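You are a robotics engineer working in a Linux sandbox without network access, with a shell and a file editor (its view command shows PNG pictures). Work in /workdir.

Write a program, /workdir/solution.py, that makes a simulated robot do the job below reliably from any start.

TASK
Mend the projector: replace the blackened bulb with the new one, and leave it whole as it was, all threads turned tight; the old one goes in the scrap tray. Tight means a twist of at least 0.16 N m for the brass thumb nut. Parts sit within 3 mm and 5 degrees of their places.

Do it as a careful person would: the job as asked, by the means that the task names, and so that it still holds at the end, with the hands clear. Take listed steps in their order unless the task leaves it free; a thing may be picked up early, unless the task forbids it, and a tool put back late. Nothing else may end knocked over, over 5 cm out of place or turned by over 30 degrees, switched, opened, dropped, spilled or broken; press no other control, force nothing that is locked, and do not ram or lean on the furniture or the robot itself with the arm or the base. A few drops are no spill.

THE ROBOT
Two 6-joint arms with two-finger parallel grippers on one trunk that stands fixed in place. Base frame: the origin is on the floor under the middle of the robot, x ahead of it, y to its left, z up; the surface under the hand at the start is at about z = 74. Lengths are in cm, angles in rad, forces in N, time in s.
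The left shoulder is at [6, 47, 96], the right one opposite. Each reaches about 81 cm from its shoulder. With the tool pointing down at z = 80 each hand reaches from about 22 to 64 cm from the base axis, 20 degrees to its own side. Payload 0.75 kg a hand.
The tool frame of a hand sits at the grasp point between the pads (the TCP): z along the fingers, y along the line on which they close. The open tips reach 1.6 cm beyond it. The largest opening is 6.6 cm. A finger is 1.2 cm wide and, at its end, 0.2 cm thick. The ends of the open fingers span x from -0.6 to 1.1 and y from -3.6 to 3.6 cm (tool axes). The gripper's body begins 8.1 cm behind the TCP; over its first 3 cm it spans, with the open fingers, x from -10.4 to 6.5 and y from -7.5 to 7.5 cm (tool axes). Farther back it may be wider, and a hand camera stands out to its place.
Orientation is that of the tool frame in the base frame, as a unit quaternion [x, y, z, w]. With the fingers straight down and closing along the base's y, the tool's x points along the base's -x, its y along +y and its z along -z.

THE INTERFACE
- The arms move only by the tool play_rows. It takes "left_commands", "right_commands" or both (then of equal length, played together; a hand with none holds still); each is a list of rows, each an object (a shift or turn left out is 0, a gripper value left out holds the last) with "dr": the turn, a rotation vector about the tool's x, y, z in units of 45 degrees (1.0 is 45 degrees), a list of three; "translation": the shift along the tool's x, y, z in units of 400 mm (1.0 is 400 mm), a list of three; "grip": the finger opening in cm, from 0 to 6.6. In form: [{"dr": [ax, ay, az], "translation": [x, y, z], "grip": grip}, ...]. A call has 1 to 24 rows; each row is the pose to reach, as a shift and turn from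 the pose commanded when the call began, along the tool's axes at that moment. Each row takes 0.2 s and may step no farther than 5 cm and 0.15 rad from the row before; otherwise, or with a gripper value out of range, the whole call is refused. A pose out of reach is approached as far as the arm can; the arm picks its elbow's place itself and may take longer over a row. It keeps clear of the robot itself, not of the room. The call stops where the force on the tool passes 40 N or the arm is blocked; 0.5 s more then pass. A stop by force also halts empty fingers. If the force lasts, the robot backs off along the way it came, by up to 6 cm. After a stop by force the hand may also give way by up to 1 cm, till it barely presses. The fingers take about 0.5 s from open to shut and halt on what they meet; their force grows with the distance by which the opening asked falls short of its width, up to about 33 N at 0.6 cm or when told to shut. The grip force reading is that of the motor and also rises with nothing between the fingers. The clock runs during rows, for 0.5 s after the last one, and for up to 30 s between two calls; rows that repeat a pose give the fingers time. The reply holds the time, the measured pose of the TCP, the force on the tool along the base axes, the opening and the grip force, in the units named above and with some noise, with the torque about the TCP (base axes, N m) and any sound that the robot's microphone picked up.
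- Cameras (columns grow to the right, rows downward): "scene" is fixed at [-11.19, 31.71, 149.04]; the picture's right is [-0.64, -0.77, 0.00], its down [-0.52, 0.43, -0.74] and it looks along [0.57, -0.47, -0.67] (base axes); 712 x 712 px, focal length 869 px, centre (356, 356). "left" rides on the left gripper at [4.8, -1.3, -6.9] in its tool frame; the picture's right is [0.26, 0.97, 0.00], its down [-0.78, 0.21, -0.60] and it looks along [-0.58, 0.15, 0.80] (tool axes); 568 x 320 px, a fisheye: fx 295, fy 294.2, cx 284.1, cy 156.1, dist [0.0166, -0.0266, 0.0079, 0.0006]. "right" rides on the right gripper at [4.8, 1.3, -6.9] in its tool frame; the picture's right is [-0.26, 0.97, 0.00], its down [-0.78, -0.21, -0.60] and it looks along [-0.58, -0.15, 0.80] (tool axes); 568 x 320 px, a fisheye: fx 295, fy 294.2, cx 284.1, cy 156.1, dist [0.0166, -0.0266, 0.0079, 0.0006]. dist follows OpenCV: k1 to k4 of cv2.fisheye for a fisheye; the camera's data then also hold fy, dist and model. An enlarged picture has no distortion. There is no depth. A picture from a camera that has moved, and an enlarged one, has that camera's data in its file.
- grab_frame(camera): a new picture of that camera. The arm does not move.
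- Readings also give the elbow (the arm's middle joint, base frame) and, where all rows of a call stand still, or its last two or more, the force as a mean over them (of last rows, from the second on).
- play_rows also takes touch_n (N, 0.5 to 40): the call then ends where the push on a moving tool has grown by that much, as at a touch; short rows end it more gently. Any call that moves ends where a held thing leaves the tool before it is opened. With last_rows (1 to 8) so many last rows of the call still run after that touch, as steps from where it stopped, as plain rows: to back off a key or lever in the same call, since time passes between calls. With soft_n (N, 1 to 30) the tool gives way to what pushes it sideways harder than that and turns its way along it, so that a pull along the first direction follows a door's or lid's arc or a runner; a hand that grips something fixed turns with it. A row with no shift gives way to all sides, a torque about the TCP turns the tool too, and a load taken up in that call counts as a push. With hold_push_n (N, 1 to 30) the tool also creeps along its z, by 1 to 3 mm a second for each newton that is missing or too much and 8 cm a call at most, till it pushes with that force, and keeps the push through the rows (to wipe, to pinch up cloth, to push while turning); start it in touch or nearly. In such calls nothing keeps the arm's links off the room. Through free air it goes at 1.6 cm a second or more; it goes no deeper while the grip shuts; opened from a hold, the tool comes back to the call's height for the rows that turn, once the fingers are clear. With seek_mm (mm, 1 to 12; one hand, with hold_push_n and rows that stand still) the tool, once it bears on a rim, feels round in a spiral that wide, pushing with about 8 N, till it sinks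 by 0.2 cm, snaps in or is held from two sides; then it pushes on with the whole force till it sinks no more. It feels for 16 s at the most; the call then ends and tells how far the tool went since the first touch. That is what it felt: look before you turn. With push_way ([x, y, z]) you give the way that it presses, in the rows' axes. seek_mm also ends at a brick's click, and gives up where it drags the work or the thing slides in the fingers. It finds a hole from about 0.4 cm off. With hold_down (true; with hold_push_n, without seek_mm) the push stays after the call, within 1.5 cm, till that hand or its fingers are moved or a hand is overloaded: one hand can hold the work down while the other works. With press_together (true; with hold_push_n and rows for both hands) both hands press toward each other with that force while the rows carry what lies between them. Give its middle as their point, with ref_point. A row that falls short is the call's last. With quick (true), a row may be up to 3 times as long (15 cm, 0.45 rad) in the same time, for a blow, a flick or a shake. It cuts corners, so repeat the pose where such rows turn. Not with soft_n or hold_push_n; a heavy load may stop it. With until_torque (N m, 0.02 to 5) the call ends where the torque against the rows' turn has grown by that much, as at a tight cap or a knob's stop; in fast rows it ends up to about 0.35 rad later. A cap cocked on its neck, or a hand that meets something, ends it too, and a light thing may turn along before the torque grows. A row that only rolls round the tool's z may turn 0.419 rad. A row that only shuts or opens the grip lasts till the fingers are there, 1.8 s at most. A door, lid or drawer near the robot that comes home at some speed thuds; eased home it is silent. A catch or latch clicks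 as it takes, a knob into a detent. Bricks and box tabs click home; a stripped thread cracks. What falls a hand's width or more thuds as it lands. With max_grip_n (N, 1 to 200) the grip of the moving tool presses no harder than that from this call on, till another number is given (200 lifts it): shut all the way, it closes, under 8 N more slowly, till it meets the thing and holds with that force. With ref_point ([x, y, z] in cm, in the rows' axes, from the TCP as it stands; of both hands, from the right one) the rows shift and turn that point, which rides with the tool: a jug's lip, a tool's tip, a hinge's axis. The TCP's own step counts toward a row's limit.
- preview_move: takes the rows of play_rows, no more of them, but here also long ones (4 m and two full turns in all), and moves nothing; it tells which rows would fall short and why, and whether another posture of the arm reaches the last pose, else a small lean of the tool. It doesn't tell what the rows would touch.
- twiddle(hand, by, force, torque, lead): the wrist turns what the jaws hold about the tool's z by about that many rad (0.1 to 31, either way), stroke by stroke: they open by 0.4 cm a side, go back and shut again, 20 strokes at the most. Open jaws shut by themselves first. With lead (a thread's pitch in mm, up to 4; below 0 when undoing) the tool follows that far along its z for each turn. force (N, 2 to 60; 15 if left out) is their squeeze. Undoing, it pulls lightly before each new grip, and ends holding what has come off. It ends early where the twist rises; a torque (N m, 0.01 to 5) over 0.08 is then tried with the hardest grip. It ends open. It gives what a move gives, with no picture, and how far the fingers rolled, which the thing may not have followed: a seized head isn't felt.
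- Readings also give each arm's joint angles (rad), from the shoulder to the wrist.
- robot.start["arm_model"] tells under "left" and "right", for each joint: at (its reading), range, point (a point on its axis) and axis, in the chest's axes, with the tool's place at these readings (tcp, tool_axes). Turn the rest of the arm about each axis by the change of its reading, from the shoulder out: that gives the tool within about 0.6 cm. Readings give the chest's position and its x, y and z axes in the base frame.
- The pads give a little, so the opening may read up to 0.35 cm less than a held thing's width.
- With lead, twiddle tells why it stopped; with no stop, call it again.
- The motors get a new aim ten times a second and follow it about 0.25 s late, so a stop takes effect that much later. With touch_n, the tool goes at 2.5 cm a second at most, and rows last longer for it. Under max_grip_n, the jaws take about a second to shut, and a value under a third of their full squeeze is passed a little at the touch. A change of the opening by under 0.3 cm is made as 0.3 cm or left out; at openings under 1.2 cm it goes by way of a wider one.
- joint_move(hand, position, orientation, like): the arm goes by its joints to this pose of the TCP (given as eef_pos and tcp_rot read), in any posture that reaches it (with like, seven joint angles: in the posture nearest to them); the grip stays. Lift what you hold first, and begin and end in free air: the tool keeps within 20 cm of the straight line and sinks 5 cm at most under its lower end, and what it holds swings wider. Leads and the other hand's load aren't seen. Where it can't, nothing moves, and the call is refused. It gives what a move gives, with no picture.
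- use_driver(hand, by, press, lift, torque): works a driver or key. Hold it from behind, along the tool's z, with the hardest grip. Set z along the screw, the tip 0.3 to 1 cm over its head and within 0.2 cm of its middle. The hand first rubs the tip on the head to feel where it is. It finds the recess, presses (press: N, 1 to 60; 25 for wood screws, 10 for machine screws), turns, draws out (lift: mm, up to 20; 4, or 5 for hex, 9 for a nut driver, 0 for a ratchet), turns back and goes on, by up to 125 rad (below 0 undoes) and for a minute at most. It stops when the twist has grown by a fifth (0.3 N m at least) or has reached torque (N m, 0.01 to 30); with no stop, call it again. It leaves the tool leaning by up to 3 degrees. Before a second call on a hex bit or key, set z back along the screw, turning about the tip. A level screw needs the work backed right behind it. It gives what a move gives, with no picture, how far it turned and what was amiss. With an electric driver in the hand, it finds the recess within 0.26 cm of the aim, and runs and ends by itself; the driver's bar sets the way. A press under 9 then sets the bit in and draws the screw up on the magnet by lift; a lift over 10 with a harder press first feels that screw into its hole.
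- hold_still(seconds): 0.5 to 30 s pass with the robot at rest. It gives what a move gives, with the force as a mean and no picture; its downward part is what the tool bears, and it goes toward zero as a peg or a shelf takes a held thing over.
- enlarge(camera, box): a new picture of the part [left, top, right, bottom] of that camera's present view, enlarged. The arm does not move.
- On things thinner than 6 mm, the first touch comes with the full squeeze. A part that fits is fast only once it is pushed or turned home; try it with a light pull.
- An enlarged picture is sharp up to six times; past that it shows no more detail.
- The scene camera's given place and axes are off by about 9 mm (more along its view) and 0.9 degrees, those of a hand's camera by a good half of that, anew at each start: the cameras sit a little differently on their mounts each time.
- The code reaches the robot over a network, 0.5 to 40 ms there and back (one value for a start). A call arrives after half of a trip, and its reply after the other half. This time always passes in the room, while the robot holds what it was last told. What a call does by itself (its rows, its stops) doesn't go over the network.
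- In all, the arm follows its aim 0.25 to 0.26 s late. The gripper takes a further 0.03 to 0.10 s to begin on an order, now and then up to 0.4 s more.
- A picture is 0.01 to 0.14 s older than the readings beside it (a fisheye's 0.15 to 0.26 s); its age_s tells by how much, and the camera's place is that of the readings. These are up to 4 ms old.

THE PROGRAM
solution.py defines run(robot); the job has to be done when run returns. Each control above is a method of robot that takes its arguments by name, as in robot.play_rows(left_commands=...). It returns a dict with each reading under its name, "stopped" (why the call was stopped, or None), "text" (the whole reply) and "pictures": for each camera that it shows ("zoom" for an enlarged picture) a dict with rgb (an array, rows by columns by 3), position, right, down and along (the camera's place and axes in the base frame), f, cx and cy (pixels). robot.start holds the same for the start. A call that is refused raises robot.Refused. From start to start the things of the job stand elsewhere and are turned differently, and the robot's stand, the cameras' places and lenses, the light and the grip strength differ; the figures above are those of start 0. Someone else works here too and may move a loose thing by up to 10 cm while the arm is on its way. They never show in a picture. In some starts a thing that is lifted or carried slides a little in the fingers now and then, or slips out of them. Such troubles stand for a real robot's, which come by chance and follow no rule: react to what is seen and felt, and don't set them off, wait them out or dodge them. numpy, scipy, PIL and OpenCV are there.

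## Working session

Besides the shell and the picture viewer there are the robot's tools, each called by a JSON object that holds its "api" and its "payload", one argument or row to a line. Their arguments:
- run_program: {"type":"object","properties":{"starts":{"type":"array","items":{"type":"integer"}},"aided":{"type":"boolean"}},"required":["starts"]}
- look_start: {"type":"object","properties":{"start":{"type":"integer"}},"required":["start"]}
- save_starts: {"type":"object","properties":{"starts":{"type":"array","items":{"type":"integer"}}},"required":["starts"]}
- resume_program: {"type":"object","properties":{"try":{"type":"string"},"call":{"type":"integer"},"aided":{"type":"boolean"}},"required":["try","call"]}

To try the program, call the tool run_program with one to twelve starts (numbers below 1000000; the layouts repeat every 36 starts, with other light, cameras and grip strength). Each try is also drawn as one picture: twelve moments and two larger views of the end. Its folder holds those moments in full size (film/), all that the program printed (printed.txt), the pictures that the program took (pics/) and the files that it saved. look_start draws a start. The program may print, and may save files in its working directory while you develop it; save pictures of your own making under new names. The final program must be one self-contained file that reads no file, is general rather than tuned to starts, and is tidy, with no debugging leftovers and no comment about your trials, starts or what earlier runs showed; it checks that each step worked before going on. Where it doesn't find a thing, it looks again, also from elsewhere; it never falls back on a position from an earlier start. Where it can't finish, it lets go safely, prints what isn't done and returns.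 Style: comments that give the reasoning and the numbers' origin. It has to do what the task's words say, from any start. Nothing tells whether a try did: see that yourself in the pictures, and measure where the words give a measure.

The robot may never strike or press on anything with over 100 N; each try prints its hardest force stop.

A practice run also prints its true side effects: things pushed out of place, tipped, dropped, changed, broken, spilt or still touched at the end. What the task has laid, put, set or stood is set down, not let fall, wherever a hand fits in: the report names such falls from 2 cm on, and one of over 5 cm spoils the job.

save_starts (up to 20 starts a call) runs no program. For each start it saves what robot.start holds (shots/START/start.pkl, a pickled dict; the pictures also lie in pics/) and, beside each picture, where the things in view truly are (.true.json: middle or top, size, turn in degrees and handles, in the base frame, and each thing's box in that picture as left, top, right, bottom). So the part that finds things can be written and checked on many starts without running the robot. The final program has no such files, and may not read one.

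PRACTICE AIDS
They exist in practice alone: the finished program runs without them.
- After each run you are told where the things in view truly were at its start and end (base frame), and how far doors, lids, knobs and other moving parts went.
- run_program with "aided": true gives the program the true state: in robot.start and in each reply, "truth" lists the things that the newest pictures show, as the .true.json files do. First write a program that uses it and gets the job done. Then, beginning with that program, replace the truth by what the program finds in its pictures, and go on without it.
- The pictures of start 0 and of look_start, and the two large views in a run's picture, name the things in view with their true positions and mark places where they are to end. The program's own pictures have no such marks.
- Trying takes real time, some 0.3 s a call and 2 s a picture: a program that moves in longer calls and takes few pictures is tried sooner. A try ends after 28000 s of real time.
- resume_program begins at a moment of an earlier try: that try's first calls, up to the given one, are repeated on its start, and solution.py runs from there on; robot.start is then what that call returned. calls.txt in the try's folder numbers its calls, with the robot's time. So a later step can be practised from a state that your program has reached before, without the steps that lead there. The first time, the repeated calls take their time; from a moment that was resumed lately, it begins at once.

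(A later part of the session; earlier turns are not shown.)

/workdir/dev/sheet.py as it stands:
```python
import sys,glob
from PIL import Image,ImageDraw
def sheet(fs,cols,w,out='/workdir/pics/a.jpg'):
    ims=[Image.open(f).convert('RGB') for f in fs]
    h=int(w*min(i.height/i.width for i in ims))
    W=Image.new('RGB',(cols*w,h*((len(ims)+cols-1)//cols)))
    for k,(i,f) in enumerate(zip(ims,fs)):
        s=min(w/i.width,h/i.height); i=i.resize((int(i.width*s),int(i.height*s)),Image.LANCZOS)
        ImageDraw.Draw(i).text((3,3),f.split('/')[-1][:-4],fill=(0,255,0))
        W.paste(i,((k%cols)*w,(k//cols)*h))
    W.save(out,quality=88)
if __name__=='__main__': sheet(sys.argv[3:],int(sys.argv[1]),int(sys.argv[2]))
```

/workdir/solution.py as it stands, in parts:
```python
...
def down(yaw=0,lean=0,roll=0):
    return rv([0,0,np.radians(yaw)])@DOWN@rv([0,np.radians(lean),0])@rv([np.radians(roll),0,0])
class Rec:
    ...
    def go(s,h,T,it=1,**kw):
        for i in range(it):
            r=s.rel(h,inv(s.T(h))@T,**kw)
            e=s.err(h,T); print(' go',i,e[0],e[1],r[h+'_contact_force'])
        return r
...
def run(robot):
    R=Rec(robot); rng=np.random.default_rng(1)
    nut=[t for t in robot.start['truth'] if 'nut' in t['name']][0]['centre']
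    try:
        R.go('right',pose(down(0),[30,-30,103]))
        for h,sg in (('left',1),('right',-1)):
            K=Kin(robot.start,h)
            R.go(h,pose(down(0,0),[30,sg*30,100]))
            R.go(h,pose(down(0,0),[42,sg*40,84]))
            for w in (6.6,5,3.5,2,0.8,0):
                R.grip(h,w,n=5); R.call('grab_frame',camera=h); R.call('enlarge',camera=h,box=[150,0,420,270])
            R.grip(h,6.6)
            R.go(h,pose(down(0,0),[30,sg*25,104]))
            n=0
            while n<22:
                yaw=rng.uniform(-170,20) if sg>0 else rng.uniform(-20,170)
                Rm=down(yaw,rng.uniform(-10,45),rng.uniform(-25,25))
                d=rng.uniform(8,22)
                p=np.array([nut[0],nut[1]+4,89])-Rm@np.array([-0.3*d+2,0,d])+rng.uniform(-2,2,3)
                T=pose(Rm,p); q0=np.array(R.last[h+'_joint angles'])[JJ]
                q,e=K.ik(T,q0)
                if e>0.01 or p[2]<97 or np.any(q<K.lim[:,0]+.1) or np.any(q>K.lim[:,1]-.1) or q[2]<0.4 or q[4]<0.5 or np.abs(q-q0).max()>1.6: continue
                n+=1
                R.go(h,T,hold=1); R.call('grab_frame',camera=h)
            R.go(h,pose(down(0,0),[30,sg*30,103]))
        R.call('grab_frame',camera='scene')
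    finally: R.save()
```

```bash
mkdir -p /workdir/src && cd /workdir/src && cat > a_geo.py <<'E'
import numpy as np
import cv2
from scipy import ndimage
from scipy.optimize import least_squares
from scipy.spatial.transform import Rotation

DEG = np.pi / 180
EX, EY, EZ = np.eye(3)


class Trouble(Exception):
    """A step did not work and there is no safe way to go on."""


# ---------------------------------------------------------------- geometry

def pose(rot=None, pos=(0, 0, 0)):
    T = np.eye(4)
    if rot is not None:
        T[:3, :3] = rot
    T[:3, 3] = pos
    return T


def shift(x=0.0, y=0.0, z=0.0):
    return pose(None, (x, y, z))


def inv(T):
    return pose(T[:3, :3].T, -T[:3, :3].T @ T[:3, 3])


def turn(vec):
    return cv2.Rodrigues(np.asarray(vec, float))[0]


def rotvec(R):
    return Rotation.from_matrix(R).as_rotvec()


def unit(v):
    v = np.asarray(v, float)
    return v / (np.linalg.norm(v, axis=-1, keepdims=True) + 1e-12)


def apply(T, points):
    return np.asarray(points, float) @ T[:3, :3].T + T[:3, 3]


def nearest_rotation(M):
    u, _, vt = np.linalg.svd(M)
    return u @ vt


def nudge(T, x):
    """T turned by x[:3] about its own origin and shifted by x[3:], in the outer axes."""
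    return pose(turn(x[:3]) @ T[:3, :3], T[:3, 3] + x[3:])


def between(A, B):
    """The nudge that takes A to B."""
    return np.r_[rotvec(B[:3, :3] @ A[:3, :3].T), B[:3, 3] - A[:3, 3]]


def tilt_of(T):
    return np.arccos(np.clip(T[2, 2], -1, 1))


def tool_down(yaw=0.0, lean=0.0):
    """Fingers down; the camera looks toward the compass angle yaw. A positive lean
    swings the wrist away from the camera's side, so that the camera looks more steeply down."""
    return turn(EZ * yaw) @ np.diag([-1.0, 1.0, -1.0]) @ turn(EY * lean)


# ------------------------------------------------------------------ pictures

class View:
    """One picture with its lens model; T is the camera's pose (x right, y down, z along)."""

    def __init__(self, pic):
        self.rgb = np.ascontiguousarray(pic["rgb"])
        self.f = np.array([pic["f"], pic.get("fy", pic["f"])], float)
        self.c = np.array([pic["cx"], pic["cy"]], float) - 0.5
        self.k = np.array(pic["dist"], float) if pic.get("model") == "fisheye" else None
        axes = np.column_stack([pic["right"], pic["down"], pic["along"]])
        self.given = pose(nearest_rotation(axes), pic["position"])
        self.T = self.given.copy()
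        self.mask = np.zeros(self.rgb.shape[:2], bool)
        # Logarithms make an edge as strong in shadow as in light; 12 keeps the grain of black down.
        self.log = cv2.GaussianBlur(np.log(self.rgb.astype(np.float32) + 12), (0, 0), 0.8)

    def _bend(self, t):
        t2 = np.minimum(t * t, 2.0)
        return 1 + t2 * (self.k[0] + t2 * (self.k[1] + t2 * (self.k[2] + t2 * self.k[3])))

    def project(self, points, T=None):
        T = self.T if T is None else T
        Q = (np.asarray(points, float) - T[:3, 3]) @ T[:3, :3]
        if self.k is None:
            return Q[..., :2] / np.maximum(Q[..., 2:], 1e-2) * self.f + self.c
        r = np.linalg.norm(Q[..., :2], axis=-1, keepdims=True) + 1e-9
        t = np.arctan2(r, Q[..., 2:])
        return Q[..., :2] / r * t * self._bend(t) * self.f + self.c

    def ray(self, uv):
        m = (np.asarray(uv, float) - self.c) / self.f
        if self.k is None:
            d = np.concatenate([m, np.ones_like(m[..., :1])], -1)
        else:
            bent = np.linalg.norm(m, axis=-1, keepdims=True) + 1e-9
            t = bent
            for _ in range(8):
                t = bent / self._bend(t)
            d = np.concatenate([m / bent * np.sin(t), np.cos(t)], -1)
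        return unit(d) @ self.T[:3, :3].T

    def at_height(self, uv, z):
        d = self.ray(uv)
        return self.T[:3, 3] + d * ((z - self.T[2, 3]) / d[..., 2:])

    def shows(self, uv, margin=3):
        h, w = self.mask.shape
        u, v = uv[..., 0], uv[..., 1]
        inside = (u > margin) & (u < w - 1 - margin) & (v > margin) & (v < h - 1 - margin)
        rows = np.clip(np.round(v), 0, h - 1).astype(int)
        cols = np.clip(np.round(u), 0, w - 1).astype(int)
        return inside & ~self.mask[rows, cols]

    def plan(self, xs, ys, z):
        """The picture redrawn as a map of the level plane z; also where the map is valid."""
        X, Y = np.meshgrid(xs, ys, indexing="ij")
        uv = self.project(np.stack([X, Y, np.full_like(X, z)], -1))
        return sample(self.rgb, uv, cv2.INTER_LINEAR), self.shows(uv, 1)


def sample(image, uv, how=cv2.INTER_CUBIC):
    uv = np.clip(uv, -1e4, 1e4).astype(np.float32)
    return cv2.remap(image, uv[..., 0], uv[..., 1], how, borderMode=cv2.BORDER_REPLICATE)


# An edge model is an array of samples: point, tangent, and the way to the brighter side
# (zeros where either side may be the brighter one).

def line(a, b, step=0.5, bright=(0, 0, 0), trim=0.2):
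    a, b = np.array(a, float), np.array(b, float)
    length = np.linalg.norm(b - a)
    n = max(1, int((length - 2 * trim) / step))
    t = trim + (np.arange(n) + 0.5) / n * (length - 2 * trim)
    return np.hstack([a + t[:, None] * unit(b - a), np.tile(unit(b - a), (n, 1)), np.tile(bright, (n, 1))])


def rectangle(x0, x1, y0, y1, z, step=0.5, trim=0.3):
    c = [(x0, y0, z), (x1, y0, z), (x1, y1, z), (x0, y1, z)]
    return np.vstack([line(c[i], c[(i + 1) % 4], step, trim=trim) for i in range(4)])


def circle(x, y, z, radius, n=24, outside=0):
    a = np.arange(n) * 2 * np.pi / n
    out = np.stack([np.cos(a), np.sin(a), 0 * a], 1)
    return np.hstack([out * radius + (x, y, z), np.cross(EZ, out), out * outside])


def moved(T, edges):
    return np.hstack([apply(T, edges[:, :3]), edges[:, 3:6] @ T[:3, :3].T, edges[:, 6:9] @ T[:3, :3].T])


def hidden(points, eye, boxes):
    """Which points have one of the boxes (low corner, high corner) between them and the eye."""
    out = np.zeros(len(points), bool)
    d = eye - points
    d = np.where(np.abs(d) < 1e-9, 1e-9, d)
    for low, high in boxes:
        a, b = (np.array(low) - points) / d, (np.array(high) - points) / d
        enter, leave = np.minimum(a, b).max(1), np.maximum(a, b).min(1)
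        out |= (leave > np.maximum(enter, 0) + 0.004) & (enter < 1)
    return out


def find_edges(view, edges, eye, reach, least=0.025):
    """Looks across each sample, up to reach pixels either way, for the picture's edge.
    Gives the edge points, the search directions, which were found and which were in view."""
    P = edges[:, :3]
    u = view.project(P, eye)
    t = unit(view.project(P + 0.02 * edges[:, 3:6], eye) - u)
    n = np.stack([-t[:, 1], t[:, 0]], 1)
    side = np.sign(((view.project(P + 0.02 * edges[:, 6:9], eye) - u) * n).sum(1))
    k = np.arange(-reach - 1, reach + 1.01, 0.5)
    across = u[:, None] + k[None, :, None] * n[:, None]
    values = sum(w * sample(view.log, across + s * t[:, None]) for s, w in ((-1, .25), (0, .5), (1, .25)))
    slope = values[:, 2:] - values[:, :-2]
    k = k[1:-1]
    S = np.where(side[:, None] != 0, slope.mean(2) * side[:, None], np.sqrt((slope ** 2).mean(2)))
    peak = (S[:, 1:-1] >= S[:, 2:]) & (S[:, 1:-1] > S[:, :-2])
    score = np.where(peak, np.minimum(S[:, 1:-1], 0.25) * np.exp(-0.6 * (k[1:-1] / reach) ** 2), 0)
    i, j = np.arange(len(P)), score.argmax(1) + 1
    a, b, c = S[i, j - 1], S[i, j], S[i, j + 1]
    offset = k[j] + 0.25 * (a - c) / np.minimum(a - 2 * b + c, -1e-9)
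    shown = view.shows(u)
    return u + offset[:, None] * n, n, shown & (score.max(1) > 0) & (b > least), shown


class Fit:
    """A fitted pose T, the count of samples that lie on an edge and that were in view, and
    what the pictures alone say about a nudge of T: a mean and its covariance."""

    def __init__(self, T, good=0, shown=0, mean=np.zeros(6), cov=np.eye(6) * 1e3):
        self.T, self.good, self.shown, self.mean, self.cov = T, good, shown, mean, cov
        self.share = good / max(shown, 1)


def fit_pose(sights, start, sigma, reaches, least=0.025):
    """Fits one pose to the edges in several pictures. sights(T) lists (view, edges, eye_of):
    the samples to use near T, and a function that gives the camera's pose in their frame.
    start with the spread sigma (turn, shift) is the prior; reaches are in pixels at f = 295."""
    prior = np.diag(np.broadcast_to(np.concatenate([np.broadcast_to(s, 3) for s in sigma]), 6) ** -2.0)
    T = start
    for reach in reaches:
        found, shown = [], 0
        for view, edges, eye_of in sights(T):
            if len(edges) == 0:
                continue
            # Enlarged pictures show the model's own faults too, so their pixels count for less.
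            scale = (view.f[0] / 295) ** 0.6 if view.f[0] < 2000 else 2.5
            m, n, ok, seen = find_edges(view, edges, eye_of(T), reach * scale, least)
            found.append((view, edges[ok, :3], m[ok], n[ok] / scale, eye_of))
            shown += int(seen.sum())
        if sum(len(f[1]) for f in found) < 8:
            return Fit(start, 0, shown)

        def misses(X):
            return np.concatenate([((v.project(P, eye_of(X)) - m) * n).sum(1) for v, P, m, n, eye_of in found])

        for step in range(5):
            r = misses(T)
            J = np.stack([misses(nudge(T, e * 1e-4)) - r for e in np.eye(6)], 1) / 1e-4
            spread = max(0.35, reach * 0.45 * 0.75 ** step)
            w = 1 / (1 + (r / spread) ** 2) ** 2 / max(spread, 0.6) ** 2
            H, g = (J * w[:, None]).T @ J, (J * w[:, None]).T @ r
            x = -np.linalg.solve(H + prior, g + prior @ between(start, T))
            T = nudge(T, x)
    cov = np.linalg.inv(H + np.diag([4.0] * 3 + [0.01] * 3))
    return Fit(T, int((np.abs(misses(T)) < 0.7).sum()), shown, -cov @ (g + H @ x), cov)
E
cat > b_arm.py <<'E'


# ----------------------------------------------------------------- the arms

JOINTS = [0, 1, 3, 4, 5, 6]  # the third of the seven readings is a fixed joint
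# Friction lets a joint rest this far (rad) either side of its aim; the shoulder's band is
# centred 0.010 rad off because of gravity. These are first guesses, relearnt at every move.
PLAY = np.array([0.002, 0.011, 0.007, 0.003, 0.004, 0.004])
DROOP = np.array([0.0, -0.008, 0.002, 0.002, -0.002, 0.0])
STRAIGHT_ELBOW = 0.52  # the elbow reads 0.2 when straight; this keeps it bent by 18 degrees
STRAIGHT_WRIST = 0.3


def finger_edges(width):
    """The outline of both fingers in the tool frame, triangulated from pictures at several openings."""
    parts = []
    for s in (-1, 1):
        y = width / 2 - 0.009
        near, far = (0.928, s * y, 1.6), (-0.071, s * y, 1.59)
        parts += [line(near, far, 0.1, EZ, 0.1),
                  line(far, (-1.637, s * (y + 0.436), -2.91), 0.22, -EX),
                  line((0.928, s * (y + 0.165), 1.6), (1.433, s * (y + 1.282), -0.9), 0.13, (1, s, 0.5), 0.1)]
    return np.vstack(parts)


def finger_hulls(width):
    """Corner points of a convex hull round each finger, in the tool frame."""
    corners = [(0.95, 0, 1.62), (-0.1, 0, 1.62), (0.95, 0.18, 1.62), (-0.1, 0.18, 1.62),
               (-2.4, 0.6, -5.0), (1.9, 0.3, -2.9), (2.2, 2.2, -2.6), (3.1, 0.4, -4.0),
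               (3.1, 3.4, -4.0), (-2.4, 3.4, -5.0), (1.5, 0.6, -6.5), (1.5, 3.4, -6.5)]
    return [np.array([(x, s * (width / 2 + y), z) for x, y, z in corners]) for s in (-1, 1)]


class Arm:
    """One arm, addressed by the true pose of its tool in the projector's frame.

    The joints' zeros are off by up to 6 degrees and the camera sits up to 1 cm off its given
    place, so both are measured: the camera against its own fingers, the joints against the projector.
    """

    def __init__(self, link, side):
        self.link, self.side = link, side
        start = link.robot.start
        model = start["arm_model"][side]
        chest = np.array([0, 0, round(start["chest position"][2])])
        self.q0 = np.array(model["at"])[JOINTS]
        self.limits = np.array(model["range"])[JOINTS] + [0.08, -0.08]
        self.limits[2, 0], self.limits[4, 0] = STRAIGHT_ELBOW, STRAIGHT_WRIST
        self.points = np.array(model["point"])[JOINTS] + chest
        self.axes = unit(np.array(model["axis"])[JOINTS])
        self.tool0 = pose(nearest_rotation(np.array(model["tool_axes"]).T), np.array(model["tcp"]) + chest)
        self.mount = inv(self.tool0) @ View(start["pictures"][side]).given  # camera in the tool frame
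        self.mount_prior = (self.mount, np.diag([0.01] * 3 + [0.6] * 3) ** 2)
        self.mount_free = True
        self.faults = np.zeros(9)  # six joint zeros, and the sag of shoulder, elbow and wrist
        self.base = np.eye(4)  # the base frame in the projector's frame
        self.base_prior = None
        self.sightings = []
        self.fix = (self.q0, np.zeros(6))  # the last sighting's posture and what the model missed there
        self.q = self.q0.copy()
        self.read()
        self.aim = self.q.copy()
        self.band = np.stack([-PLAY, PLAY]) + DROOP  # aim minus reading at which a joint starts to move

    # Kinematics as the readings tell it.

    def chain(self, q):
        M, axes, points = np.eye(4), [], []
        for axis, point, angle in zip(self.axes, self.points, q - self.q0):
            axes.append(M[:3, :3] @ axis)
            points.append(apply(M, point))
            R = turn(axis * angle)
            M = M @ pose(R, point - R @ point)
        return M @ self.tool0, np.array(axes), np.array(points)

    def jacobian(self, q):
        T, axes, points = self.chain(q)
        return np.vstack([axes.T, np.cross(axes, T[:3, 3] - points).T])

    def read(self):
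        """The joints read in steps of 1.5 mrad; the finer tool position sharpens them."""
        r = self.link.reading
        q = np.array(r[self.side + "_joint angles"])[JOINTS]
        T = pose(Rotation.from_quat(r[self.side + "_tcp_rot"]).as_matrix(), r[self.side + "_eef_pos"])
        w = np.array([1 / 0.001] * 3 + [1 / 0.012] * 3)
        J = self.jacobian(q) * w[:, None]
        self.q = q + np.linalg.solve(J.T @ J + np.eye(6) / 0.0006 ** 2, J.T @ (w * between(self.chain(q)[0], T)))
        self.width = r[self.side + "_gripper_width"]

    # Kinematics as it truly is.

    def modelled(self, q, faults=None, base=None):
        faults = self.faults if faults is None else faults
        # Gravity's moments on shoulder, elbow and wrist, as shares of those of a stretched arm.
        forearm = q[1] + q[2] - np.pi / 2
        hand = np.cos(forearm + q[4])
        load = np.array([0, 0.5 * (np.sin(q[1]) + np.cos(forearm)) + 0.1 * hand, np.cos(forearm) + 0.2 * hand, 0, hand, 0])
        sag = np.array([0, faults[6], faults[7], 0, faults[8], 0])
        return (self.base if base is None else base) @ self.chain(q + faults[:6] + sag * load)[0]

    def true(self, q):
        where, miss = self.fix
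        return nudge(self.modelled(q), miss * np.exp(-np.sum((q - where) ** 2) / 0.6 ** 2))

    @property
    def T(self):
        return self.true(self.q)

    def true_jacobian(self, q):
        return self.jacobian(q + self.faults[:6])

    def solve(self, T, q=None):
        """The readings at which the tool truly is at T, or None if that is out of reach."""
        q = (self.q if q is None else q).copy()
        w = np.array([20.0] * 3 + [1.0] * 3)
        for _ in range(40):
            e = between(self.true(q), T) * w
            size = np.linalg.norm(e)
            if size < 2e-3:
                return q
            J = self.true_jacobian(q) * w[:, None]
            step = np.linalg.solve(J.T @ J + np.eye(6) * (0.01 + 0.3 * size), J.T @ e)
            q += step * min(1, 0.5 / (np.abs(step).max() + 1e-12))
            q[2] = max(q[2], 0.3)
        return None

    def posture(self, T):
        """Readings for T with the elbow up and every joint clear of its limits, or None."""
        wrist = apply(inv(self.base) @ T, (0, 0, -20)) - self.points[1]
        if np.linalg.norm(wrist) > 62:
            return None
        q = np.array([0, 0.4, 1.1, 0, 1.6, 0.0])
        now = self.points[4] - self.points[1]
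        q[0] = self.q0[0] + self.axes[0, 2] * (np.arctan2(wrist[1], wrist[0]) - np.arctan2(now[1], now[0]))
        R = self.modelled(q)[:3, :3].T @ T[:3, :3]
        along = self.chain(q)[1][5] @ self.chain(q)[0][:3, 2]
        q[5] = np.sign(along) * np.arctan2(R[1, 0] - R[0, 1], R[0, 0] + R[1, 1])
        q = self.solve(T, q)
        if q is None:
            return None
        q[5] = (q[5] + np.pi) % (2 * np.pi) - np.pi
        return q if self.allowed(q) else None

    def allowed(self, q, slack=0.0):
        return bool(np.all(q > self.limits[:, 0] - slack) and np.all(q < self.limits[:, 1] + slack))

    # Calibration.

    def measure_mount(self, views):
        """Places the camera in the tool frame from the fingers' outlines in (view, width) pairs."""
        def sights(_):
            return [(view, finger_edges(width), lambda X: X) for view, width in views]

        # A coarse search comes first: 1 cm on the mount is 30 pixels at the fingertips.
        best, most = self.mount, -np.inf
        grid = np.arange(-1.2, 1.21, 0.08)
        a, b = (g.ravel() for g in np.meshgrid(grid, grid))
        for depth in np.arange(-1.2, 1.21, 0.3):
            moves = np.stack([a, b, np.full_like(a, depth)], 1) @ self.mount[:3, :3].T
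            score = 0
            for view, width in views:
                E = finger_edges(width)[::2]
                u = view.project(E[:, :3], self.mount)
                t = unit(view.project(E[:, :3] + 0.02 * E[:, 3:6], self.mount) - u)
                n = np.stack([-t[:, 1], t[:, 0]], 1)
                n *= np.sign(((view.project(E[:, :3] + 0.02 * E[:, 6:], self.mount) - u) * n).sum(1))[:, None]
                uv = view.project(E[None, :, :3] - moves[:, None], self.mount)
                grey = view.log.mean(2)
                rise = sample(grey, uv + 3 * n, cv2.INTER_LINEAR) - sample(grey, uv - 3 * n, cv2.INTER_LINEAR)
                score = score + np.clip(rise, -0.4, 0.4).mean(1)
            if score.max() > most:
                best, most = nudge(self.mount, np.r_[0, 0, 0, moves[score.argmax()]]), score.max()
        fit = fit_pose(sights, best, (0.6 * DEG, 0.8), (6, 4, 2.5, 2), least=0.05)
        if fit.share < 0.55:
            return False
        information = np.linalg.inv(fit.cov + np.diag([0.15 * DEG] * 3 + [0.01] * 3) ** 2)
        self.mount = fit.T
        self.mount_prior = (fit.T, np.linalg.inv(information + np.diag([0.6 * DEG] * 3 + [0.8] * 3) ** 2 * 0
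                                                 + np.diag([(0.6 * DEG) ** -2] * 3 + [0.8 ** -2] * 3)))
        return True

    def learn(self, camera_fit):
        """Refits the arm's faults to all sightings of the projector so far."""
        # Backlash, which the model leaves out, moves the camera by about 0.2 degrees and 0.8 mm.
        cov = camera_fit.cov + np.diag([0.2 * DEG] * 3 + [0.08] * 3) ** 2
        self.sightings.append((self.q.copy(), camera_fit.T, camera_fit.mean, np.linalg.cholesky(np.linalg.inv(cov)).T))
        mount0, mount_cov = self.mount_prior
        mount_root = np.linalg.cholesky(np.linalg.inv(mount_cov)).T
        spread = np.r_[np.array([1.5, 2, 2, 4, 3, 4]) * DEG, 0.02, 0.02, 0.01, [0.4 * DEG] * 3, 3, 3, 0.7]
        recent = self.sightings[:8] + self.sightings[8:][-16:]

        def unpack(x):
            return x[:9], pose(turn(x[9:12]), x[12:15]) @ self.base_prior, nudge(mount0, x[15:]) if self.mount_free else self.mount

        def misses(x):
            faults, base, mount = unpack(x)
            r = [root @ (between(T, self.modelled(q, faults, base) @ mount) - mean) for q, T, mean, root in recent]
            return np.concatenate(r + [x[:15] / spread, mount_root @ x[15:]])

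        D = self.base @ inv(self.base_prior)
        x = np.r_[self.faults, rotvec(D[:3, :3]), D[:3, 3], between(mount0, self.mount)]
        x = least_squares(misses, x, loss="soft_l1", f_scale=2.0, x_scale=np.r_[spread, [0.01] * 3, [0.3] * 3], max_nfev=5).x
        self.faults, self.base, self.mount = unpack(x)
        self.trust(camera_fit)

    def trust(self, camera_fit):
        """Corrects the model near this posture by what the picture says."""
        model = self.modelled(self.q)
        camera = model @ self.mount
        prior = np.diag([0.25 * DEG] * 3 + [0.15] * 3) ** 2
        said = between(camera, camera_fit.T) + camera_fit.mean
        camera = nudge(camera, prior @ np.linalg.solve(prior + camera_fit.cov, said))
        self.fix = (self.q.copy(), between(model, camera @ inv(self.mount)))

    # Pictures.

    def look(self, at=None, size=None):
        """A picture, with the camera's modelled pose; with at, enlarged to size cm round that point."""
        eye = self.T @ self.mount
        if at is None:
            view = View(self.link.call("grab_frame", camera=self.side)["pictures"][self.side])
        else:
            whole = View(self.link.robot.start["pictures"][self.side])
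            box = zoom_box(whole, eye, at, size)
            view = View(self.link.call("enlarge", camera=self.side, box=box)["pictures"]["zoom"])
        view.T = eye
        mask = np.zeros(view.mask.shape, np.uint8)
        for hull in finger_hulls(self.width):
            # Straight edges bend in a fisheye, so points along them are drawn too.
            t = np.linspace(0, 1, 5)[:, None, None, None]
            uv = view.project((hull[:, None] * t + hull[None] * (1 - t)).reshape(-1, 3), self.mount)
            cv2.fillConvexPoly(mask, cv2.convexHull(np.clip(uv, -3000, 3000).astype(np.int32)), 1)
        view.fingers = mask > 0
        view.mask = cv2.dilate(mask, np.ones((9, 9), np.uint8)) > 0
        return view

    # Motion.

    def play(self, aims, grip=None, **options):
        """Sends joint aims as rows. Gives the last reply."""
        reply = None
        for first in range(0, len(aims), 24):
            batch = aims[first:first + 24]
            origin = inv(self.chain(self.aim)[0])
            rows = []
            for aim in batch:
                D = origin @ self.chain(aim)[0]
                rows.append({"translation": (D[:3, 3] / 40).tolist(), "dr": (rotvec(D[:3, :3]) / (np.pi / 4)).tolist()})
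                if grip is not None:
                    rows[-1]["grip"] = float(grip)
            reply = self.link.call("play_rows", **{self.side + "_commands": rows}, **options)
            self.aim = batch[-1].copy()
            if reply["stopped"]:
                self.forget_aim()
                break
        return reply

    def forget_aim(self):
        """After a stop or a built-in skill the aim is known only to lie near the readings."""
        self.aim = self.q + self.band.mean(0)

    def follow(self, postures, free=True, grip=None, **options):
        """Drives the readings through the postures, each aim leading by the joint's friction band.
        In free air, the lead that is left at the end tells where the band really lies."""
        lead = np.clip(self.aim - self.q, self.band[0], self.band[1]) if not free else self.aim - self.q
        way, last, aims = np.zeros(6), self.q.copy(), []
        for q in postures:
            moves = np.abs(q - last) > 0.0006
            way = np.where(moves, np.sign(q - last), way)
            last = np.where(moves, q, last)
            lead = np.where(way > 0, self.band[1], np.where(way < 0, self.band[0], lead))
            aims.append(q + lead)
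        reply = self.play(self.spaced(aims), grip, **options)
        if free and not reply["stopped"]:
            for j in np.flatnonzero(way):
                lag = self.aim[j] - self.q[j]
                edge, s = int(way[j] > 0), way[j]
                self.band[edge, j] = lag
                self.band[1 - edge, j] = lag - s * np.clip(s * (lag - self.band[1 - edge, j]), 0.8 * PLAY[j], 3 * PLAY[j])
        return reply

    def spaced(self, aims):
        """Adds rows where a step would pass the limits of 5 cm and 0.15 rad."""
        out, last = [], self.aim
        for aim in aims:
            d = between(self.chain(last)[0], self.chain(aim)[0])
            n = int(max(np.linalg.norm(d[:3]) / 0.14, np.linalg.norm(d[3:]) / 4.6)) + 1
            out += [last + (aim - last) * (i + 1) / n for i in range(n)]
            last = aim
        return out

    def straight(self, T, speed, start=None):
        """Postures along a straight line to T, easing in and out, at about speed cm/s."""
        q = self.q if start is None else start
        T0 = self.true(q)
        d = between(T0, T)
        n = int(max(np.linalg.norm(d[3:]) / (0.2 * speed), np.linalg.norm(d[:3]) / min(0.1, 0.012 * speed))) + 1
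        n += 2 * (n > 1)
        postures = []
        for i in range(1, n + 1):
            t = i / n
            q = self.solve(nudge(T0, d * (0.4 * t + 0.6 * t * t * (3 - 2 * t))), q)
            if q is None or not self.allowed(q, 0.07):
                raise Trouble(f"the {self.side} arm cannot reach {np.round(T[:3, 3], 1)}")
            postures.append(q)
        return postures

    def move(self, T, speed=10.0, free=True, **options):
        reply = self.follow(self.straight(T, speed), free, **options)
        if reply["stopped"] and free:
            raise Trouble(f"the {self.side} arm was stopped on its way: {reply['stopped']}")
        return reply

    def settle(self, T, point=(0, 0, 0), across=0.04, height=0.15, angle=0.7 * DEG, tries=10):
        """Brings a point of the tool to its place at T in small steps. The big joints stick and
        slip by about 3 mrad, so the wrist takes up what is left, at the cost of a slight tilt."""
        scale = np.array([angle] * 3 + [across, across, height])
        for _ in range(tries):
            now = self.T
            lever = now[:3, :3] @ point
            e = between(now, T)
            e[3:] = apply(T, point) - apply(now, point)
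            if np.hypot(*e[3:5]) < across and abs(e[5]) < height and np.linalg.norm(e[:3]) < angle:
                return True
            J = self.true_jacobian(self.q)
            J[3:] += np.cross(J[:3].T, lever).T
            J, e = J / scale[:, None], e / scale
            best = None
            for held in ((0, 1, 2), (1, 2), (0, 1), (0, 2), (1,), (2,), (0,), ()):
                used = [j for j in range(6) if j not in held]
                step = np.zeros(6)
                A = J[:, used]
                step[used] = np.linalg.solve(A.T @ A + np.eye(len(used)) / 0.03 ** 2, A.T @ e)
                cost = np.sum((J @ step - e) ** 2) + 0.2 * (3 - len(held))
                if best is None or cost < best[0]:
                    best = (cost, step)
            self.follow([self.q + best[1] * t for t in (0.5, 1.0)])
        return False

    def grip(self, width, **options):
        self.link.call("play_rows", **{self.side + "_commands": [{"grip": float(width)}] * 2}, **options)
        return self.width


def zoom_box(whole, eye, at, size):
    """The square part of a whole picture that holds size cm round a point (six times at most)."""
    h, w = whole.mask.shape
    half = np.clip(0.5 * size * whole.f[0] / np.linalg.norm(np.asarray(at) - eye[:3, 3]), w / 12, h / 2)
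    u, v = np.clip(whole.project(at, eye), [half, half], [w - half, h - half])
    return [int(u - half), int(v - half), int(u + half), int(v + half)]


class Link:
    """Passes calls to the robot and keeps the arms' readings fresh."""

    def __init__(self, robot):
        self.robot, self.reading, self.arms = robot, robot.start, []

    def call(self, name, **arguments):
        reply = getattr(self.robot, name)(**arguments)
        if "left_joint angles" in reply:
            self.reading = reply
            for arm in self.arms:
                arm.read()
        return reply
E
cat > z_dev.py <<'E'


# ---- development only
import pickle, time as _time
np.set_printoptions(precision=2, suppress=True, linewidth=160)
LOG = []
def say(*a):
    with open('trace.txt', 'a') as f: print(f'[{len(LOG)}]', *a, file=f)
_call = Link.call
def _logged(self, name, **kw):
    r = _call(self, name, **kw)
    d = dict(r); d['pictures'] = {c: {k: v for k, v in p.items() if k != 'rgb'} for c, p in r.get('pictures', {}).items()}
    d['est'] = {a.side: dict(T=a.T, q=a.q.copy(), mount=a.mount.copy(), width=a.width, aim=a.aim.copy()) for a in self.arms}
    LOG.append((name, kw, d))
    if r.get('stopped'): say('STOP', name, r['stopped'])
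    return r
Link.call = _logged
def dump(): pickle.dump(LOG, open('log.pkl', 'wb'))
def save_state(name, **things):
    for a in things.get('arms', []): a.link_saved, a.link = a.link, None
    pickle.dump({k: ([{x: y for x, y in a.__dict__.items() if x != 'link_saved'} for a in v] if k == 'arms' else v) for k, v in things.items()}, open(name + '.pkl', 'wb'))
    for a in things.get('arms', []): a.link = a.link_saved; del a.link_saved
    say('state', name)
def truth(r, name):
    for t in r.get('truth', []):
        if name in t['name'] and 'centre' in t: return t
E
cat > x1.py <<'E'
def slot_edges():
    E = []
    for y in 2.4 + 0.8 * np.arange(6):
        for s in (-1, 1):
            E += [line((-2, y + s * .15, 89.21), (2, y + s * .15, 89.21), 0.45, s * EY)]
            E += [line((2 * s, y - .15, 89.21), (2 * s, y + .15, 89.21), 0.3, s * EX, 0.1)] * 2
    return np.vstack(E)
SLOTS = slot_edges()
COVER_TOP = np.vstack([SLOTS, rectangle(-2.9, 2.9, -2, 7.6, 89.2)])
BOARD = rectangle(-9.5, 9.5, -22.6, 39.4, 75, 1.0)
BOXES = [([-2.88,-1.98,79.4],[2.88,7.58,89.18]), ([-1.3,-1.3,89.2],[1.3,1.3,90.7]),([-4.5,-3.2,76],[4.5,22,79.4]),([-3.2,9,79],[3.2,23,89]),([-6.5,12,80],[6.5,15,90.2])]
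def find_slots(view, xr, yr, angles=range(-8, 9, 2), scales=(0.93, 1, 1.07), z=89.2, res=0.06):
    xs, ys = np.arange(xr[0] - 4, xr[1] + 4, res), np.arange(yr[0] - 4, yr[1] + 4, res)
    g = np.log(view.plan(xs, ys, z)[0].astype(np.float32).mean(2) + 12)
    g = cv2.GaussianBlur(g, (0, 0), 0.06 / res) - cv2.GaussianBlur(g, (0, 0), 0.4 / res)
    a = np.arange(-3.3, 3.31, res); X, Y = np.meshgrid(a, a, indexing='ij'); best = (-1,)
    for an in angles:
        for sc in scales:
            c, s = np.cos(an * DEG) / sc, np.sin(an * DEG) / sc
            x = c * X + s * Y; y = -s * X + c * Y
            t = -((abs(x) < 2) & (abs(y) < 2.2) & (abs((y % 0.8) - 0.4) < 0.15)).astype(np.float32)
            t = cv2.GaussianBlur(t, (0, 0), 0.08 / res) - cv2.GaussianBlur(t, (0, 0), 0.4 / res)
            _, v, _, l = cv2.minMaxLoc(cv2.matchTemplate(g, t, cv2.TM_CCOEFF_NORMED))
            if v > best[0]: best = (v, xs[l[1]] + 3.3, ys[l[0]] + 3.3, an, sc)
    v, x, y, an, sc = best; R = turn(-an * DEG * EZ)
    return v, pose(R @ view.T[:3, :3], R @ (view.T[:3, 3] - [x, y, z]) / sc + [0, 4.4, z])
def fit_cam(view, E, T, sigma, reaches):
    return fit_pose(lambda T: [(view, E[~hidden(E[:, :3], T[:3, 3], BOXES)], lambda X: X)], T, sigma, reaches)
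def sight(arm, coarse):
    view = arm.look()
    if coarse:
        v, T = find_slots(view, (-3, 3), (1, 8))
        fits = [fit_cam(view, COVER_TOP, fit_cam(view, SLOTS, shift(0, dy) @ T, (0.02, 3), (2.5, 2)).T, (0.1, 3), (3, 2, 1.5)) for dy in (0, -.8, .8)]
        T = max(fits, key=lambda f: f.good).T
        f = fit_cam(view, np.vstack([COVER_TOP, BOARD]), T, (0.1, 3), (3, 2, 1.5))
    else: f = fit_cam(view, np.vstack([COVER_TOP, BOARD]), view.T, (0.01, .3), (4, 3, 2, 1.5))
    d = between(view.T @ inv(arm.mount), f.T @ inv(arm.mount))
    say('sight', f.good, f.shown, d[:3] / DEG, d[3:])
    if f.good > 90: arm.learn(f)
def calibrate(arm):
    V = []
    for w in (3.5, 6.6):
        arm.grip(w); v = arm.look(); v.mask[:] = False; V.append((v, arm.width))
    m = arm.mount
    say('mount', arm.measure_mount(V), between(m, arm.mount))
def rep(arm, T, tag=''):
    d = between(T, arm.T); say(tag, 'err', d[:3] / DEG, d[3:], 'F', arm.link.reading[arm.side + '_contact_force'], 'w', arm.width)
def run(robot):
    try: go(robot)
    finally: dump()
def go(robot):
    link = Link(robot); L, R = Arm(link, 'left'), Arm(link, 'right'); link.arms = [L, R]
    o = truth(robot.start, 'nut')['centre']
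    for a in link.arms: a.base = a.base_prior = shift(-o[0], -o[1])
    R.move(R.base @ pose(tool_down(), (30, -30, 103)))
    L.move(pose(tool_down(-90 * DEG, 0), (0, 10, 100)))
    calibrate(L)
    for i, (yaw, lean, p) in enumerate([(-90, 10, (0, 8, 99)), (-30, 10, (-4, 6, 98)), (-150, 5, (1, 8, 98)), (-90, 25, (0, 6, 96)), (-90, 0, (0, 6, 94))]):
        L.move(pose(tool_down(yaw * DEG, lean * DEG), p)); sight(L, i < 3)
    L.mount_free = False
    say('faults', L.faults / DEG, L.base[:3, 3], L.mount[:3, 3])
    rng = np.random.default_rng(0)
    for i in range(8):
        T = pose(tool_down(-90 * DEG), np.array([0, 3, 95]) + rng.uniform(-1.5, 1.5, 3))
        L.move(T, 5); rep(L, T, 'moved'); n = len(LOG); ok = L.settle(T); rep(L, T, f'settled {ok} {len(LOG)-n}')
        sight(L, False)
    T = pose(tool_down(-90 * DEG), (0, 0, 93.3)); L.grip(4.0); L.move(T, 5); L.settle(T); sight(L, False); L.settle(T)
    T = pose(tool_down(-90 * DEG), (0, 0, 91.1)); L.move(T, 2); rep(L, T); L.settle(T); rep(L, T); sight(L, False)
    L.grip(0, max_grip_n=15); rep(L, T, 'gripped'); L.look(); L.grip(3.4)
    save_state('s1', arms=link.arms)
    for i in range(8):
        r = link.call('twiddle', hand='left', by=-2 * np.pi, force=25, lead=-1.0); L.forget_aim()
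        say([l for l in r['text'].split('\n') if not l.startswith(('right', 'chest', 'left_e', 'left_tcp'))]); rep(L, T)
        r = link.call('grab_frame', camera='left'); say(truth(r, 'nut'))
        if L.width < 2.9: break
    L.move(shift(0, 0, 3) @ L.T, 3); L.look(); link.call('grab_frame', camera='scene')
E
cat a_geo.py b_arm.py z_dev.py x1.py > ../solution.py
```

```text
(no output)
```

{"api": "run_program", "payload": {
  "starts": [0],
  "aided": true
}}

```text
start 0: the program ran to its end; ended at 587 s after 110 calls; force stops 0; side effects: none; picture: runs/007_start0/film.png
truly, at the start (base frame, cm): louvred cover middle [36.7, 7.9, 84.3], turned -90.0 degrees; new bulb middle [32.1, -2.3, 76.3], turned -43.0 degrees; brass thumb nut middle [36.7, 5.1, 89.9], turned -90.0 degrees; scrap tray top [36.7, -12.8, 75.4], turned -90.0 degrees; projector middle [36.7, 14.9, 82.6], turned -90.0 degrees; scrap tray middle [36.7, -12.8, 76.1], turned -90.0 degrees; short lap board middle [36.7, 13.5, 75.4], turned -90.0 degrees; projector leaflet middle [69.8, 3.4, 87.3], turned -78.0 degrees
truly, at the end (base frame, cm): louvred cover middle [36.1, 7.9, 84.3], turned -92.0 degrees; new bulb middle [32.1, -2.3, 76.3], turned -43.0 degrees; brass thumb nut middle [36.1, 5.1, 90.4], turned 145.0 degrees; scrap tray top [36.7, -12.8, 75.4], turned -90.0 degrees; projector middle [36.4, 14.9, 82.6], turned -92.0 degrees; short lap board middle [36.7, 13.5, 75.4], turned -90.0 degrees; scrap tray middle [36.7, -12.8, 76.1], turned -90.0 degrees; projector leaflet middle [69.8, 3.4, 87.3], turned -78.0 degrees
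```

```bash
cd /workdir; cut -c1-700 runs/007_start0/trace.txt; python3 dev/sheet.py 3 568 $(ls runs/007_start0/pics/*left.png | tail -n 11 | sed -n '1p;2p;3p;6p;10p;11p')
```

```text
[6] mount True [-0.   -0.   -0.   -0.55  0.27  0.15]
[8] sight 211 254 [-2.89  0.46 -3.76] [-0.46 -0.53  0.01]
[10] sight 194 205 [ 0.07 -0.22 -0.42] [-0.11 -0.1  -0.24]
[12] sight 196 220 [0.06 0.35 0.56] [-0.1   0.21  0.16]
[14] sight 209 231 [-0.18 -0.02 -0.88] [ 0.05 -0.05 -0.06]
[16] sight 222 236 [ 0.03 -0.44 -0.23] [ 0.03 -0.07  0.01]
[16] faults [-0.67  0.26 -0.34  1.7  -1.94 -4.55  0.19 -0.15  0.48] [-37.57  -4.71   0.15] [ 4.23 -1.03 -6.77]
[17] moved err [ 0.09  0.11 -0.06] [ 0.04  0.1  -0.08] F [-4.7, 6.1, -1.2] w 6.6
[18] settled True 1 err [ 0.06  0.09 -0.04] [-0.    0.03 -0.03] F [-4.7, 6.4, -1.7] w 6.6
[19] sight 159 170 [-0.75  0.19  0.09] [ 0.    0.01 -0.03]
[20] moved err [-0.03  0.15  0.12] [-0.07 -0.1  -0.06] F [5.6, -6.2, -0.6] w 6.6
[28] settled True 8 err [0.1  0.23 0.23] [-0.03  0.02 -0.14] F [-3.0, 3.0, -0.7] w 6.6
[29] sight 217 236 [-0.16  0.03 -0.  ] [ 0.    0.08 -0.05]
[30] moved err [-0.08  0.09  0.21] [-0.03  0.06 -0.05] F [-3.2, 5.8, -1.7] w 6.6
[40] settled False 10 err [-0.16  0.03  0.01] [-0.04  0.12 -0.  ] F [0.4, 0.3, -2.2] w 6.6
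[41] sight 124 210 [-0.54 -0.35 -0.09] [0.11 0.04 0.06]
[42] moved err [-0.3  -0.19 -0.  ] [ 0.03 -0.25  0.07] F [-4.9, 5.7, -1.3] w 6.6
[43] settled True 1 err [0.07 0.12 0.04] [ 0.03 -0.01 -0.09] F [1.7, -1.6, 1.7] w 6.6
[44] sight 182 202 [0.45 0.25 0.04] [-0.11 -0.19 -0.03]
[45] moved err [ 0.22  0.23 -0.04] [-0.07  0.09 -0.08] F [-4.9, 6.2, -2.1] w 6.6
[46] settled True 1 err [ 0.07  0.12 -0.05] [ 0.   -0.03 -0.05] F [-4.1, 5.1, -0.6] w 6.6
[47] sight 132 136 [-0.15  0.1   0.16] [0.01 0.14 0.04]
[48] moved err [-0.27 -0.03  0.35] [ 0.23 -0.13  0.22] F [5.1, -7.1, 1.0] w 6.6
[58] settled False 10 err [-0.   -0.09  0.24] [-0.02 -0.06  0.03] F [-3.2, 4.1, -0.3] w 6.6
[59] sight 204 229 [ 0.03 -0.06  0.  ] [-0.01 -0.   -0.1 ]
[60] moved err [-0.11 -0.25 -0.19] [ 0.03 -0.18  0.16] F [-3.4, 6.0, -0.9] w 6.6
[67] settled True 7 err [0.05 0.24 0.12] [0.01 0.04 0.08] F [-4.4, 4.7, -0.7] w 6.6
[68] sight 185 197 [-0.05 -0.04 -0.09] [ 0.   -0.04  0.04]
[69] moved err [ 0.07 -0.09 -0.02] [ 0.08 -0.03 -0.15] F [5.3, -6.5, 0.1] w 6.6
[71] settled True 2 err [-0.39 -0.24  0.  ] [ 0.01 -0.03  0.03] F [5.1, -5.9, 1.0] w 6.6
[72] sight 204 218 [ 0.11  0.14 -0.06] [-0.01  0.08 -0.04]
[85] sight 72 75 [-0.29 -0.08 -0.16] [ 0.01 -0.05  0.1 ]
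[86]  err [-0.36 -0.17 -0.  ] [ 0.06 -0.14  0.03] F [0.1, -0.4, 2.1] w 4.0
[87]  err [ 0.03  0.11 -0.06] [ 0.01 -0.01 -0.07] F [-1.5, 2.3, 0.1] w 4.0
[88] sight 65 79 [-0.23 -0.    0.03] [ 0.02 -0.12  0.05]
[89] gripped err [ 0.1   0.18 -0.08] [-0.04 -0.01 -0.07] F [-3.1, 4.1, 0.7] w 2.53
[91] state s1
[92] ['time_s: 131.9', 'left_contact_force: [-2.0, 2.3, -0.5]', 'left_mean force: [-1.48, 2.01, -0.41]', 'left_wrist_torque: [-0.01, -0.03, 0.01]', 'left_gripper_width: 6.6', 'left_finger_force: 0.2', 'left_joint angles: [0.941, 0.672, 0.0, 1.044, -0.035, 1.491, 2.56]', 'fingers rolled: -6.283', 'strokes: 3']
[92]  err [  1.03  -1.56 178.95] [-0.08  0.02  0.46] F [-2.0, 2.3, -0.5] w 6.6
[93] {'name': 'brass thumb nut', 'centre': [36.7, 5.1, 90.0], 'size': [2.6, 2.6, 1.5], 'yaw': -92.0, 'tilt': 0, 'foot_top_z': [89.3, 90.8]}
[94] ['time_s: 195.3', 'left_contact_force: [-0.4, 0.6, -1.8]', 'left_mean force: [-0.98, 0.96, -2.01]', 'left_wrist_torque: [-0.08, -0.13, -0.03]', 'left_gripper_width: 6.56', 'left_finger_force: 0.1', 'left_joint angles: [0.932, 0.663, 0.0, 1.07, -0.021, 1.473, 2.545]', 'fingers rolled: -1.815', 'strokes: 3']
[94]  err [  2.07  -0.9  178.74] [-0.05  0.39  0.12] F [-0.4, 0.6, -1.8] w 6.56
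[95] {'name': 'brass thumb nut', 'centre': [36.7, 5.1, 90.1], 'size': [2.6, 2.6, 1.5], 'yaw': 13.0, 'tilt': 0, 'foot_top_z': [89.3, 90.8]}
[96] ['time_s: 264.4', 'left_contact_force: [-0.8, 0.6, -0.7]', 'left_mean force: [-0.28, 0.36, 0.32]', 'left_wrist_torque: [-0.08, -0.12, -0.01]', 'left_gripper_width: 6.6', 'left_finger_force: 0.2', 'left_joint angles: [0.937, 0.661, 0.0, 1.075, -0.017, 1.463, 2.7]', 'fingers rolled: -2.234', 'strokes: 2']
[96]  err [  -1.83    0.23 -172.65] [-0.3   0.06  0.1 ] F [-0.8, 0.6, -0.7] w 6.6
[97] {'name': 'brass thumb nut', 'centre': [36.4, 5.1, 90.1], 'size': [2.6, 2.6, 1.5], 'yaw': 143.0, 'tilt': 0, 'foot_top_z': [89.4, 90.9]}
[98] ['time_s: 327.4', 'left_contact_force: [1.2, -1.9, 0.0]', 'left_mean force: [1.08, -1.94, 1.2]', 'left_wrist_torque: [0.08, 0.04, -0.04]', 'left_gripper_width: 3.84', 'left_finger_force: 0.1', 'left_joint angles: [0.942, 0.665, 0.0, 1.066, -0.023, 1.478, 2.658]', 'fingers rolled: -5.236', 'strokes: 5']
[98]  err [  -1.98    1.24 -175.37] [-0.48  0.07  0.17] F [1.2, -1.9, 0.0] w 3.84
[99] {'name': 'brass thumb nut', 'centre': [36.2, 5.1, 90.2], 'size': [2.6, 2.6, 1.5], 'yaw': 80.0, 'tilt': 0, 'foot_top_z': [89.4, 90.9]}
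[100] ['time_s: 398.0', 'left_contact_force: [2.6, -2.7, 0.7]', 'left_mean force: [2.4, -2.86, 1.16]', 'left_wrist_torque: [0.15, 0.02, -0.05]', 'left_gripper_width: 3.86', 'left_finger_force: 0.1', 'left_joint angles: [0.948, 0.67, 0.0, 1.058, -0.031, 1.487, 2.628]', 'fingers rolled: -4.643', 'strokes: 6']
[100]  err [  -1.66    2.07 -177.51] [-0.58  0.01  0.17] F [2.6, -2.7, 0.7] w 3.86
[101] {'name': 'brass thumb nut', 'centre': [36.1, 5.1, 90.3], 'size': [2.6, 2.6, 1.5], 'yaw': -15.0, 'tilt': 0, 'foot_top_z': [89.5, 91.0]}
[102] ['time_s: 466.0', 'left_contact_force: [0.3, 0.6, -0.2]', 'left_mean force: [0.31, -0.55, 0.38]', 'left_wrist_torque: [-0.09, -0.13, 0.05]', 'left_gripper_width: 6.58', 'left_finger_force: 0.1', 'left_joint angles: [0.944, 0.67, 0.0, 1.047, -0.021, 1.504, 2.967]', 'fingers rolled: -3.159', 'strokes: 3']
[102]  err [  -2.19    2.25 -157.8 ] [-0.64  0.06  0.47] F [0.3, 0.6, -0.2] w 6.58
[103] {'name': 'brass thumb nut', 'centre': [36.1, 5.1, 90.3], 'size': [2.6, 2.6, 1.5], 'yaw': 168.0, 'tilt': 0, 'foot_top_z': [89.6, 91.1]}
[104] ['time_s: 539.1', 'left_contact_force: [2.8, -3.8, 1.8]', 'left_mean force: [1.9, -2.82, 0.98]', 'left_wrist_torque: [0.18, 0.07, 0.03]', 'left_gripper_width: 5.92', 'left_finger_force: 0.0', 'left_joint angles: [0.944, 0.672, 0.0, 1.019, -0.019, 1.531, 2.608]', 'fingers rolled: -4.416', 'strokes: 5']
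[104]  err [  -3.01    2.02 -178.32] [-0.57 -0.05  1.16] F [2.8, -3.8, 1.8] w 5.92
[105] {'name': 'brass thumb nut', 'centre': [36.1, 5.1, 90.4], 'size': [2.6, 2.6, 1.5], 'yaw': 59.0, 'tilt': 0, 'foot_top_z': [89.6, 91.1]}
[106] STOP twiddle the grip shut on nothing
[106] ['time_s: 584.7', 'left_contact_force: [3.0, -4.2, 3.4]', 'left_mean force: [2.93, -4.56, 2.78]', 'left_wrist_torque: [0.04, 0.1, -0.03]', 'left_gripper_width: 0.0', 'left_finger_force: 5.5', 'left_joint angles: [0.949, 0.67, 0.0, 1.004, -0.021, 1.538, 1.052]', 'fingers rolled: -1.623', 'strokes: 2', 'stopped: the grip shut on nothing']
[106]  err [ 1.79  0.52 92.18] [-0.63 -0.38  1.73] F [3.0, -4.2, 3.4] w 0.0
[107] {'name': 'brass thumb nut', 'centre': [36.1, 5.1, 90.4], 'size': [2.6, 2.6, 1.5], 'yaw': 145.0, 'tilt': 0, 'foot_top_z': [89.7, 91.2]}
```

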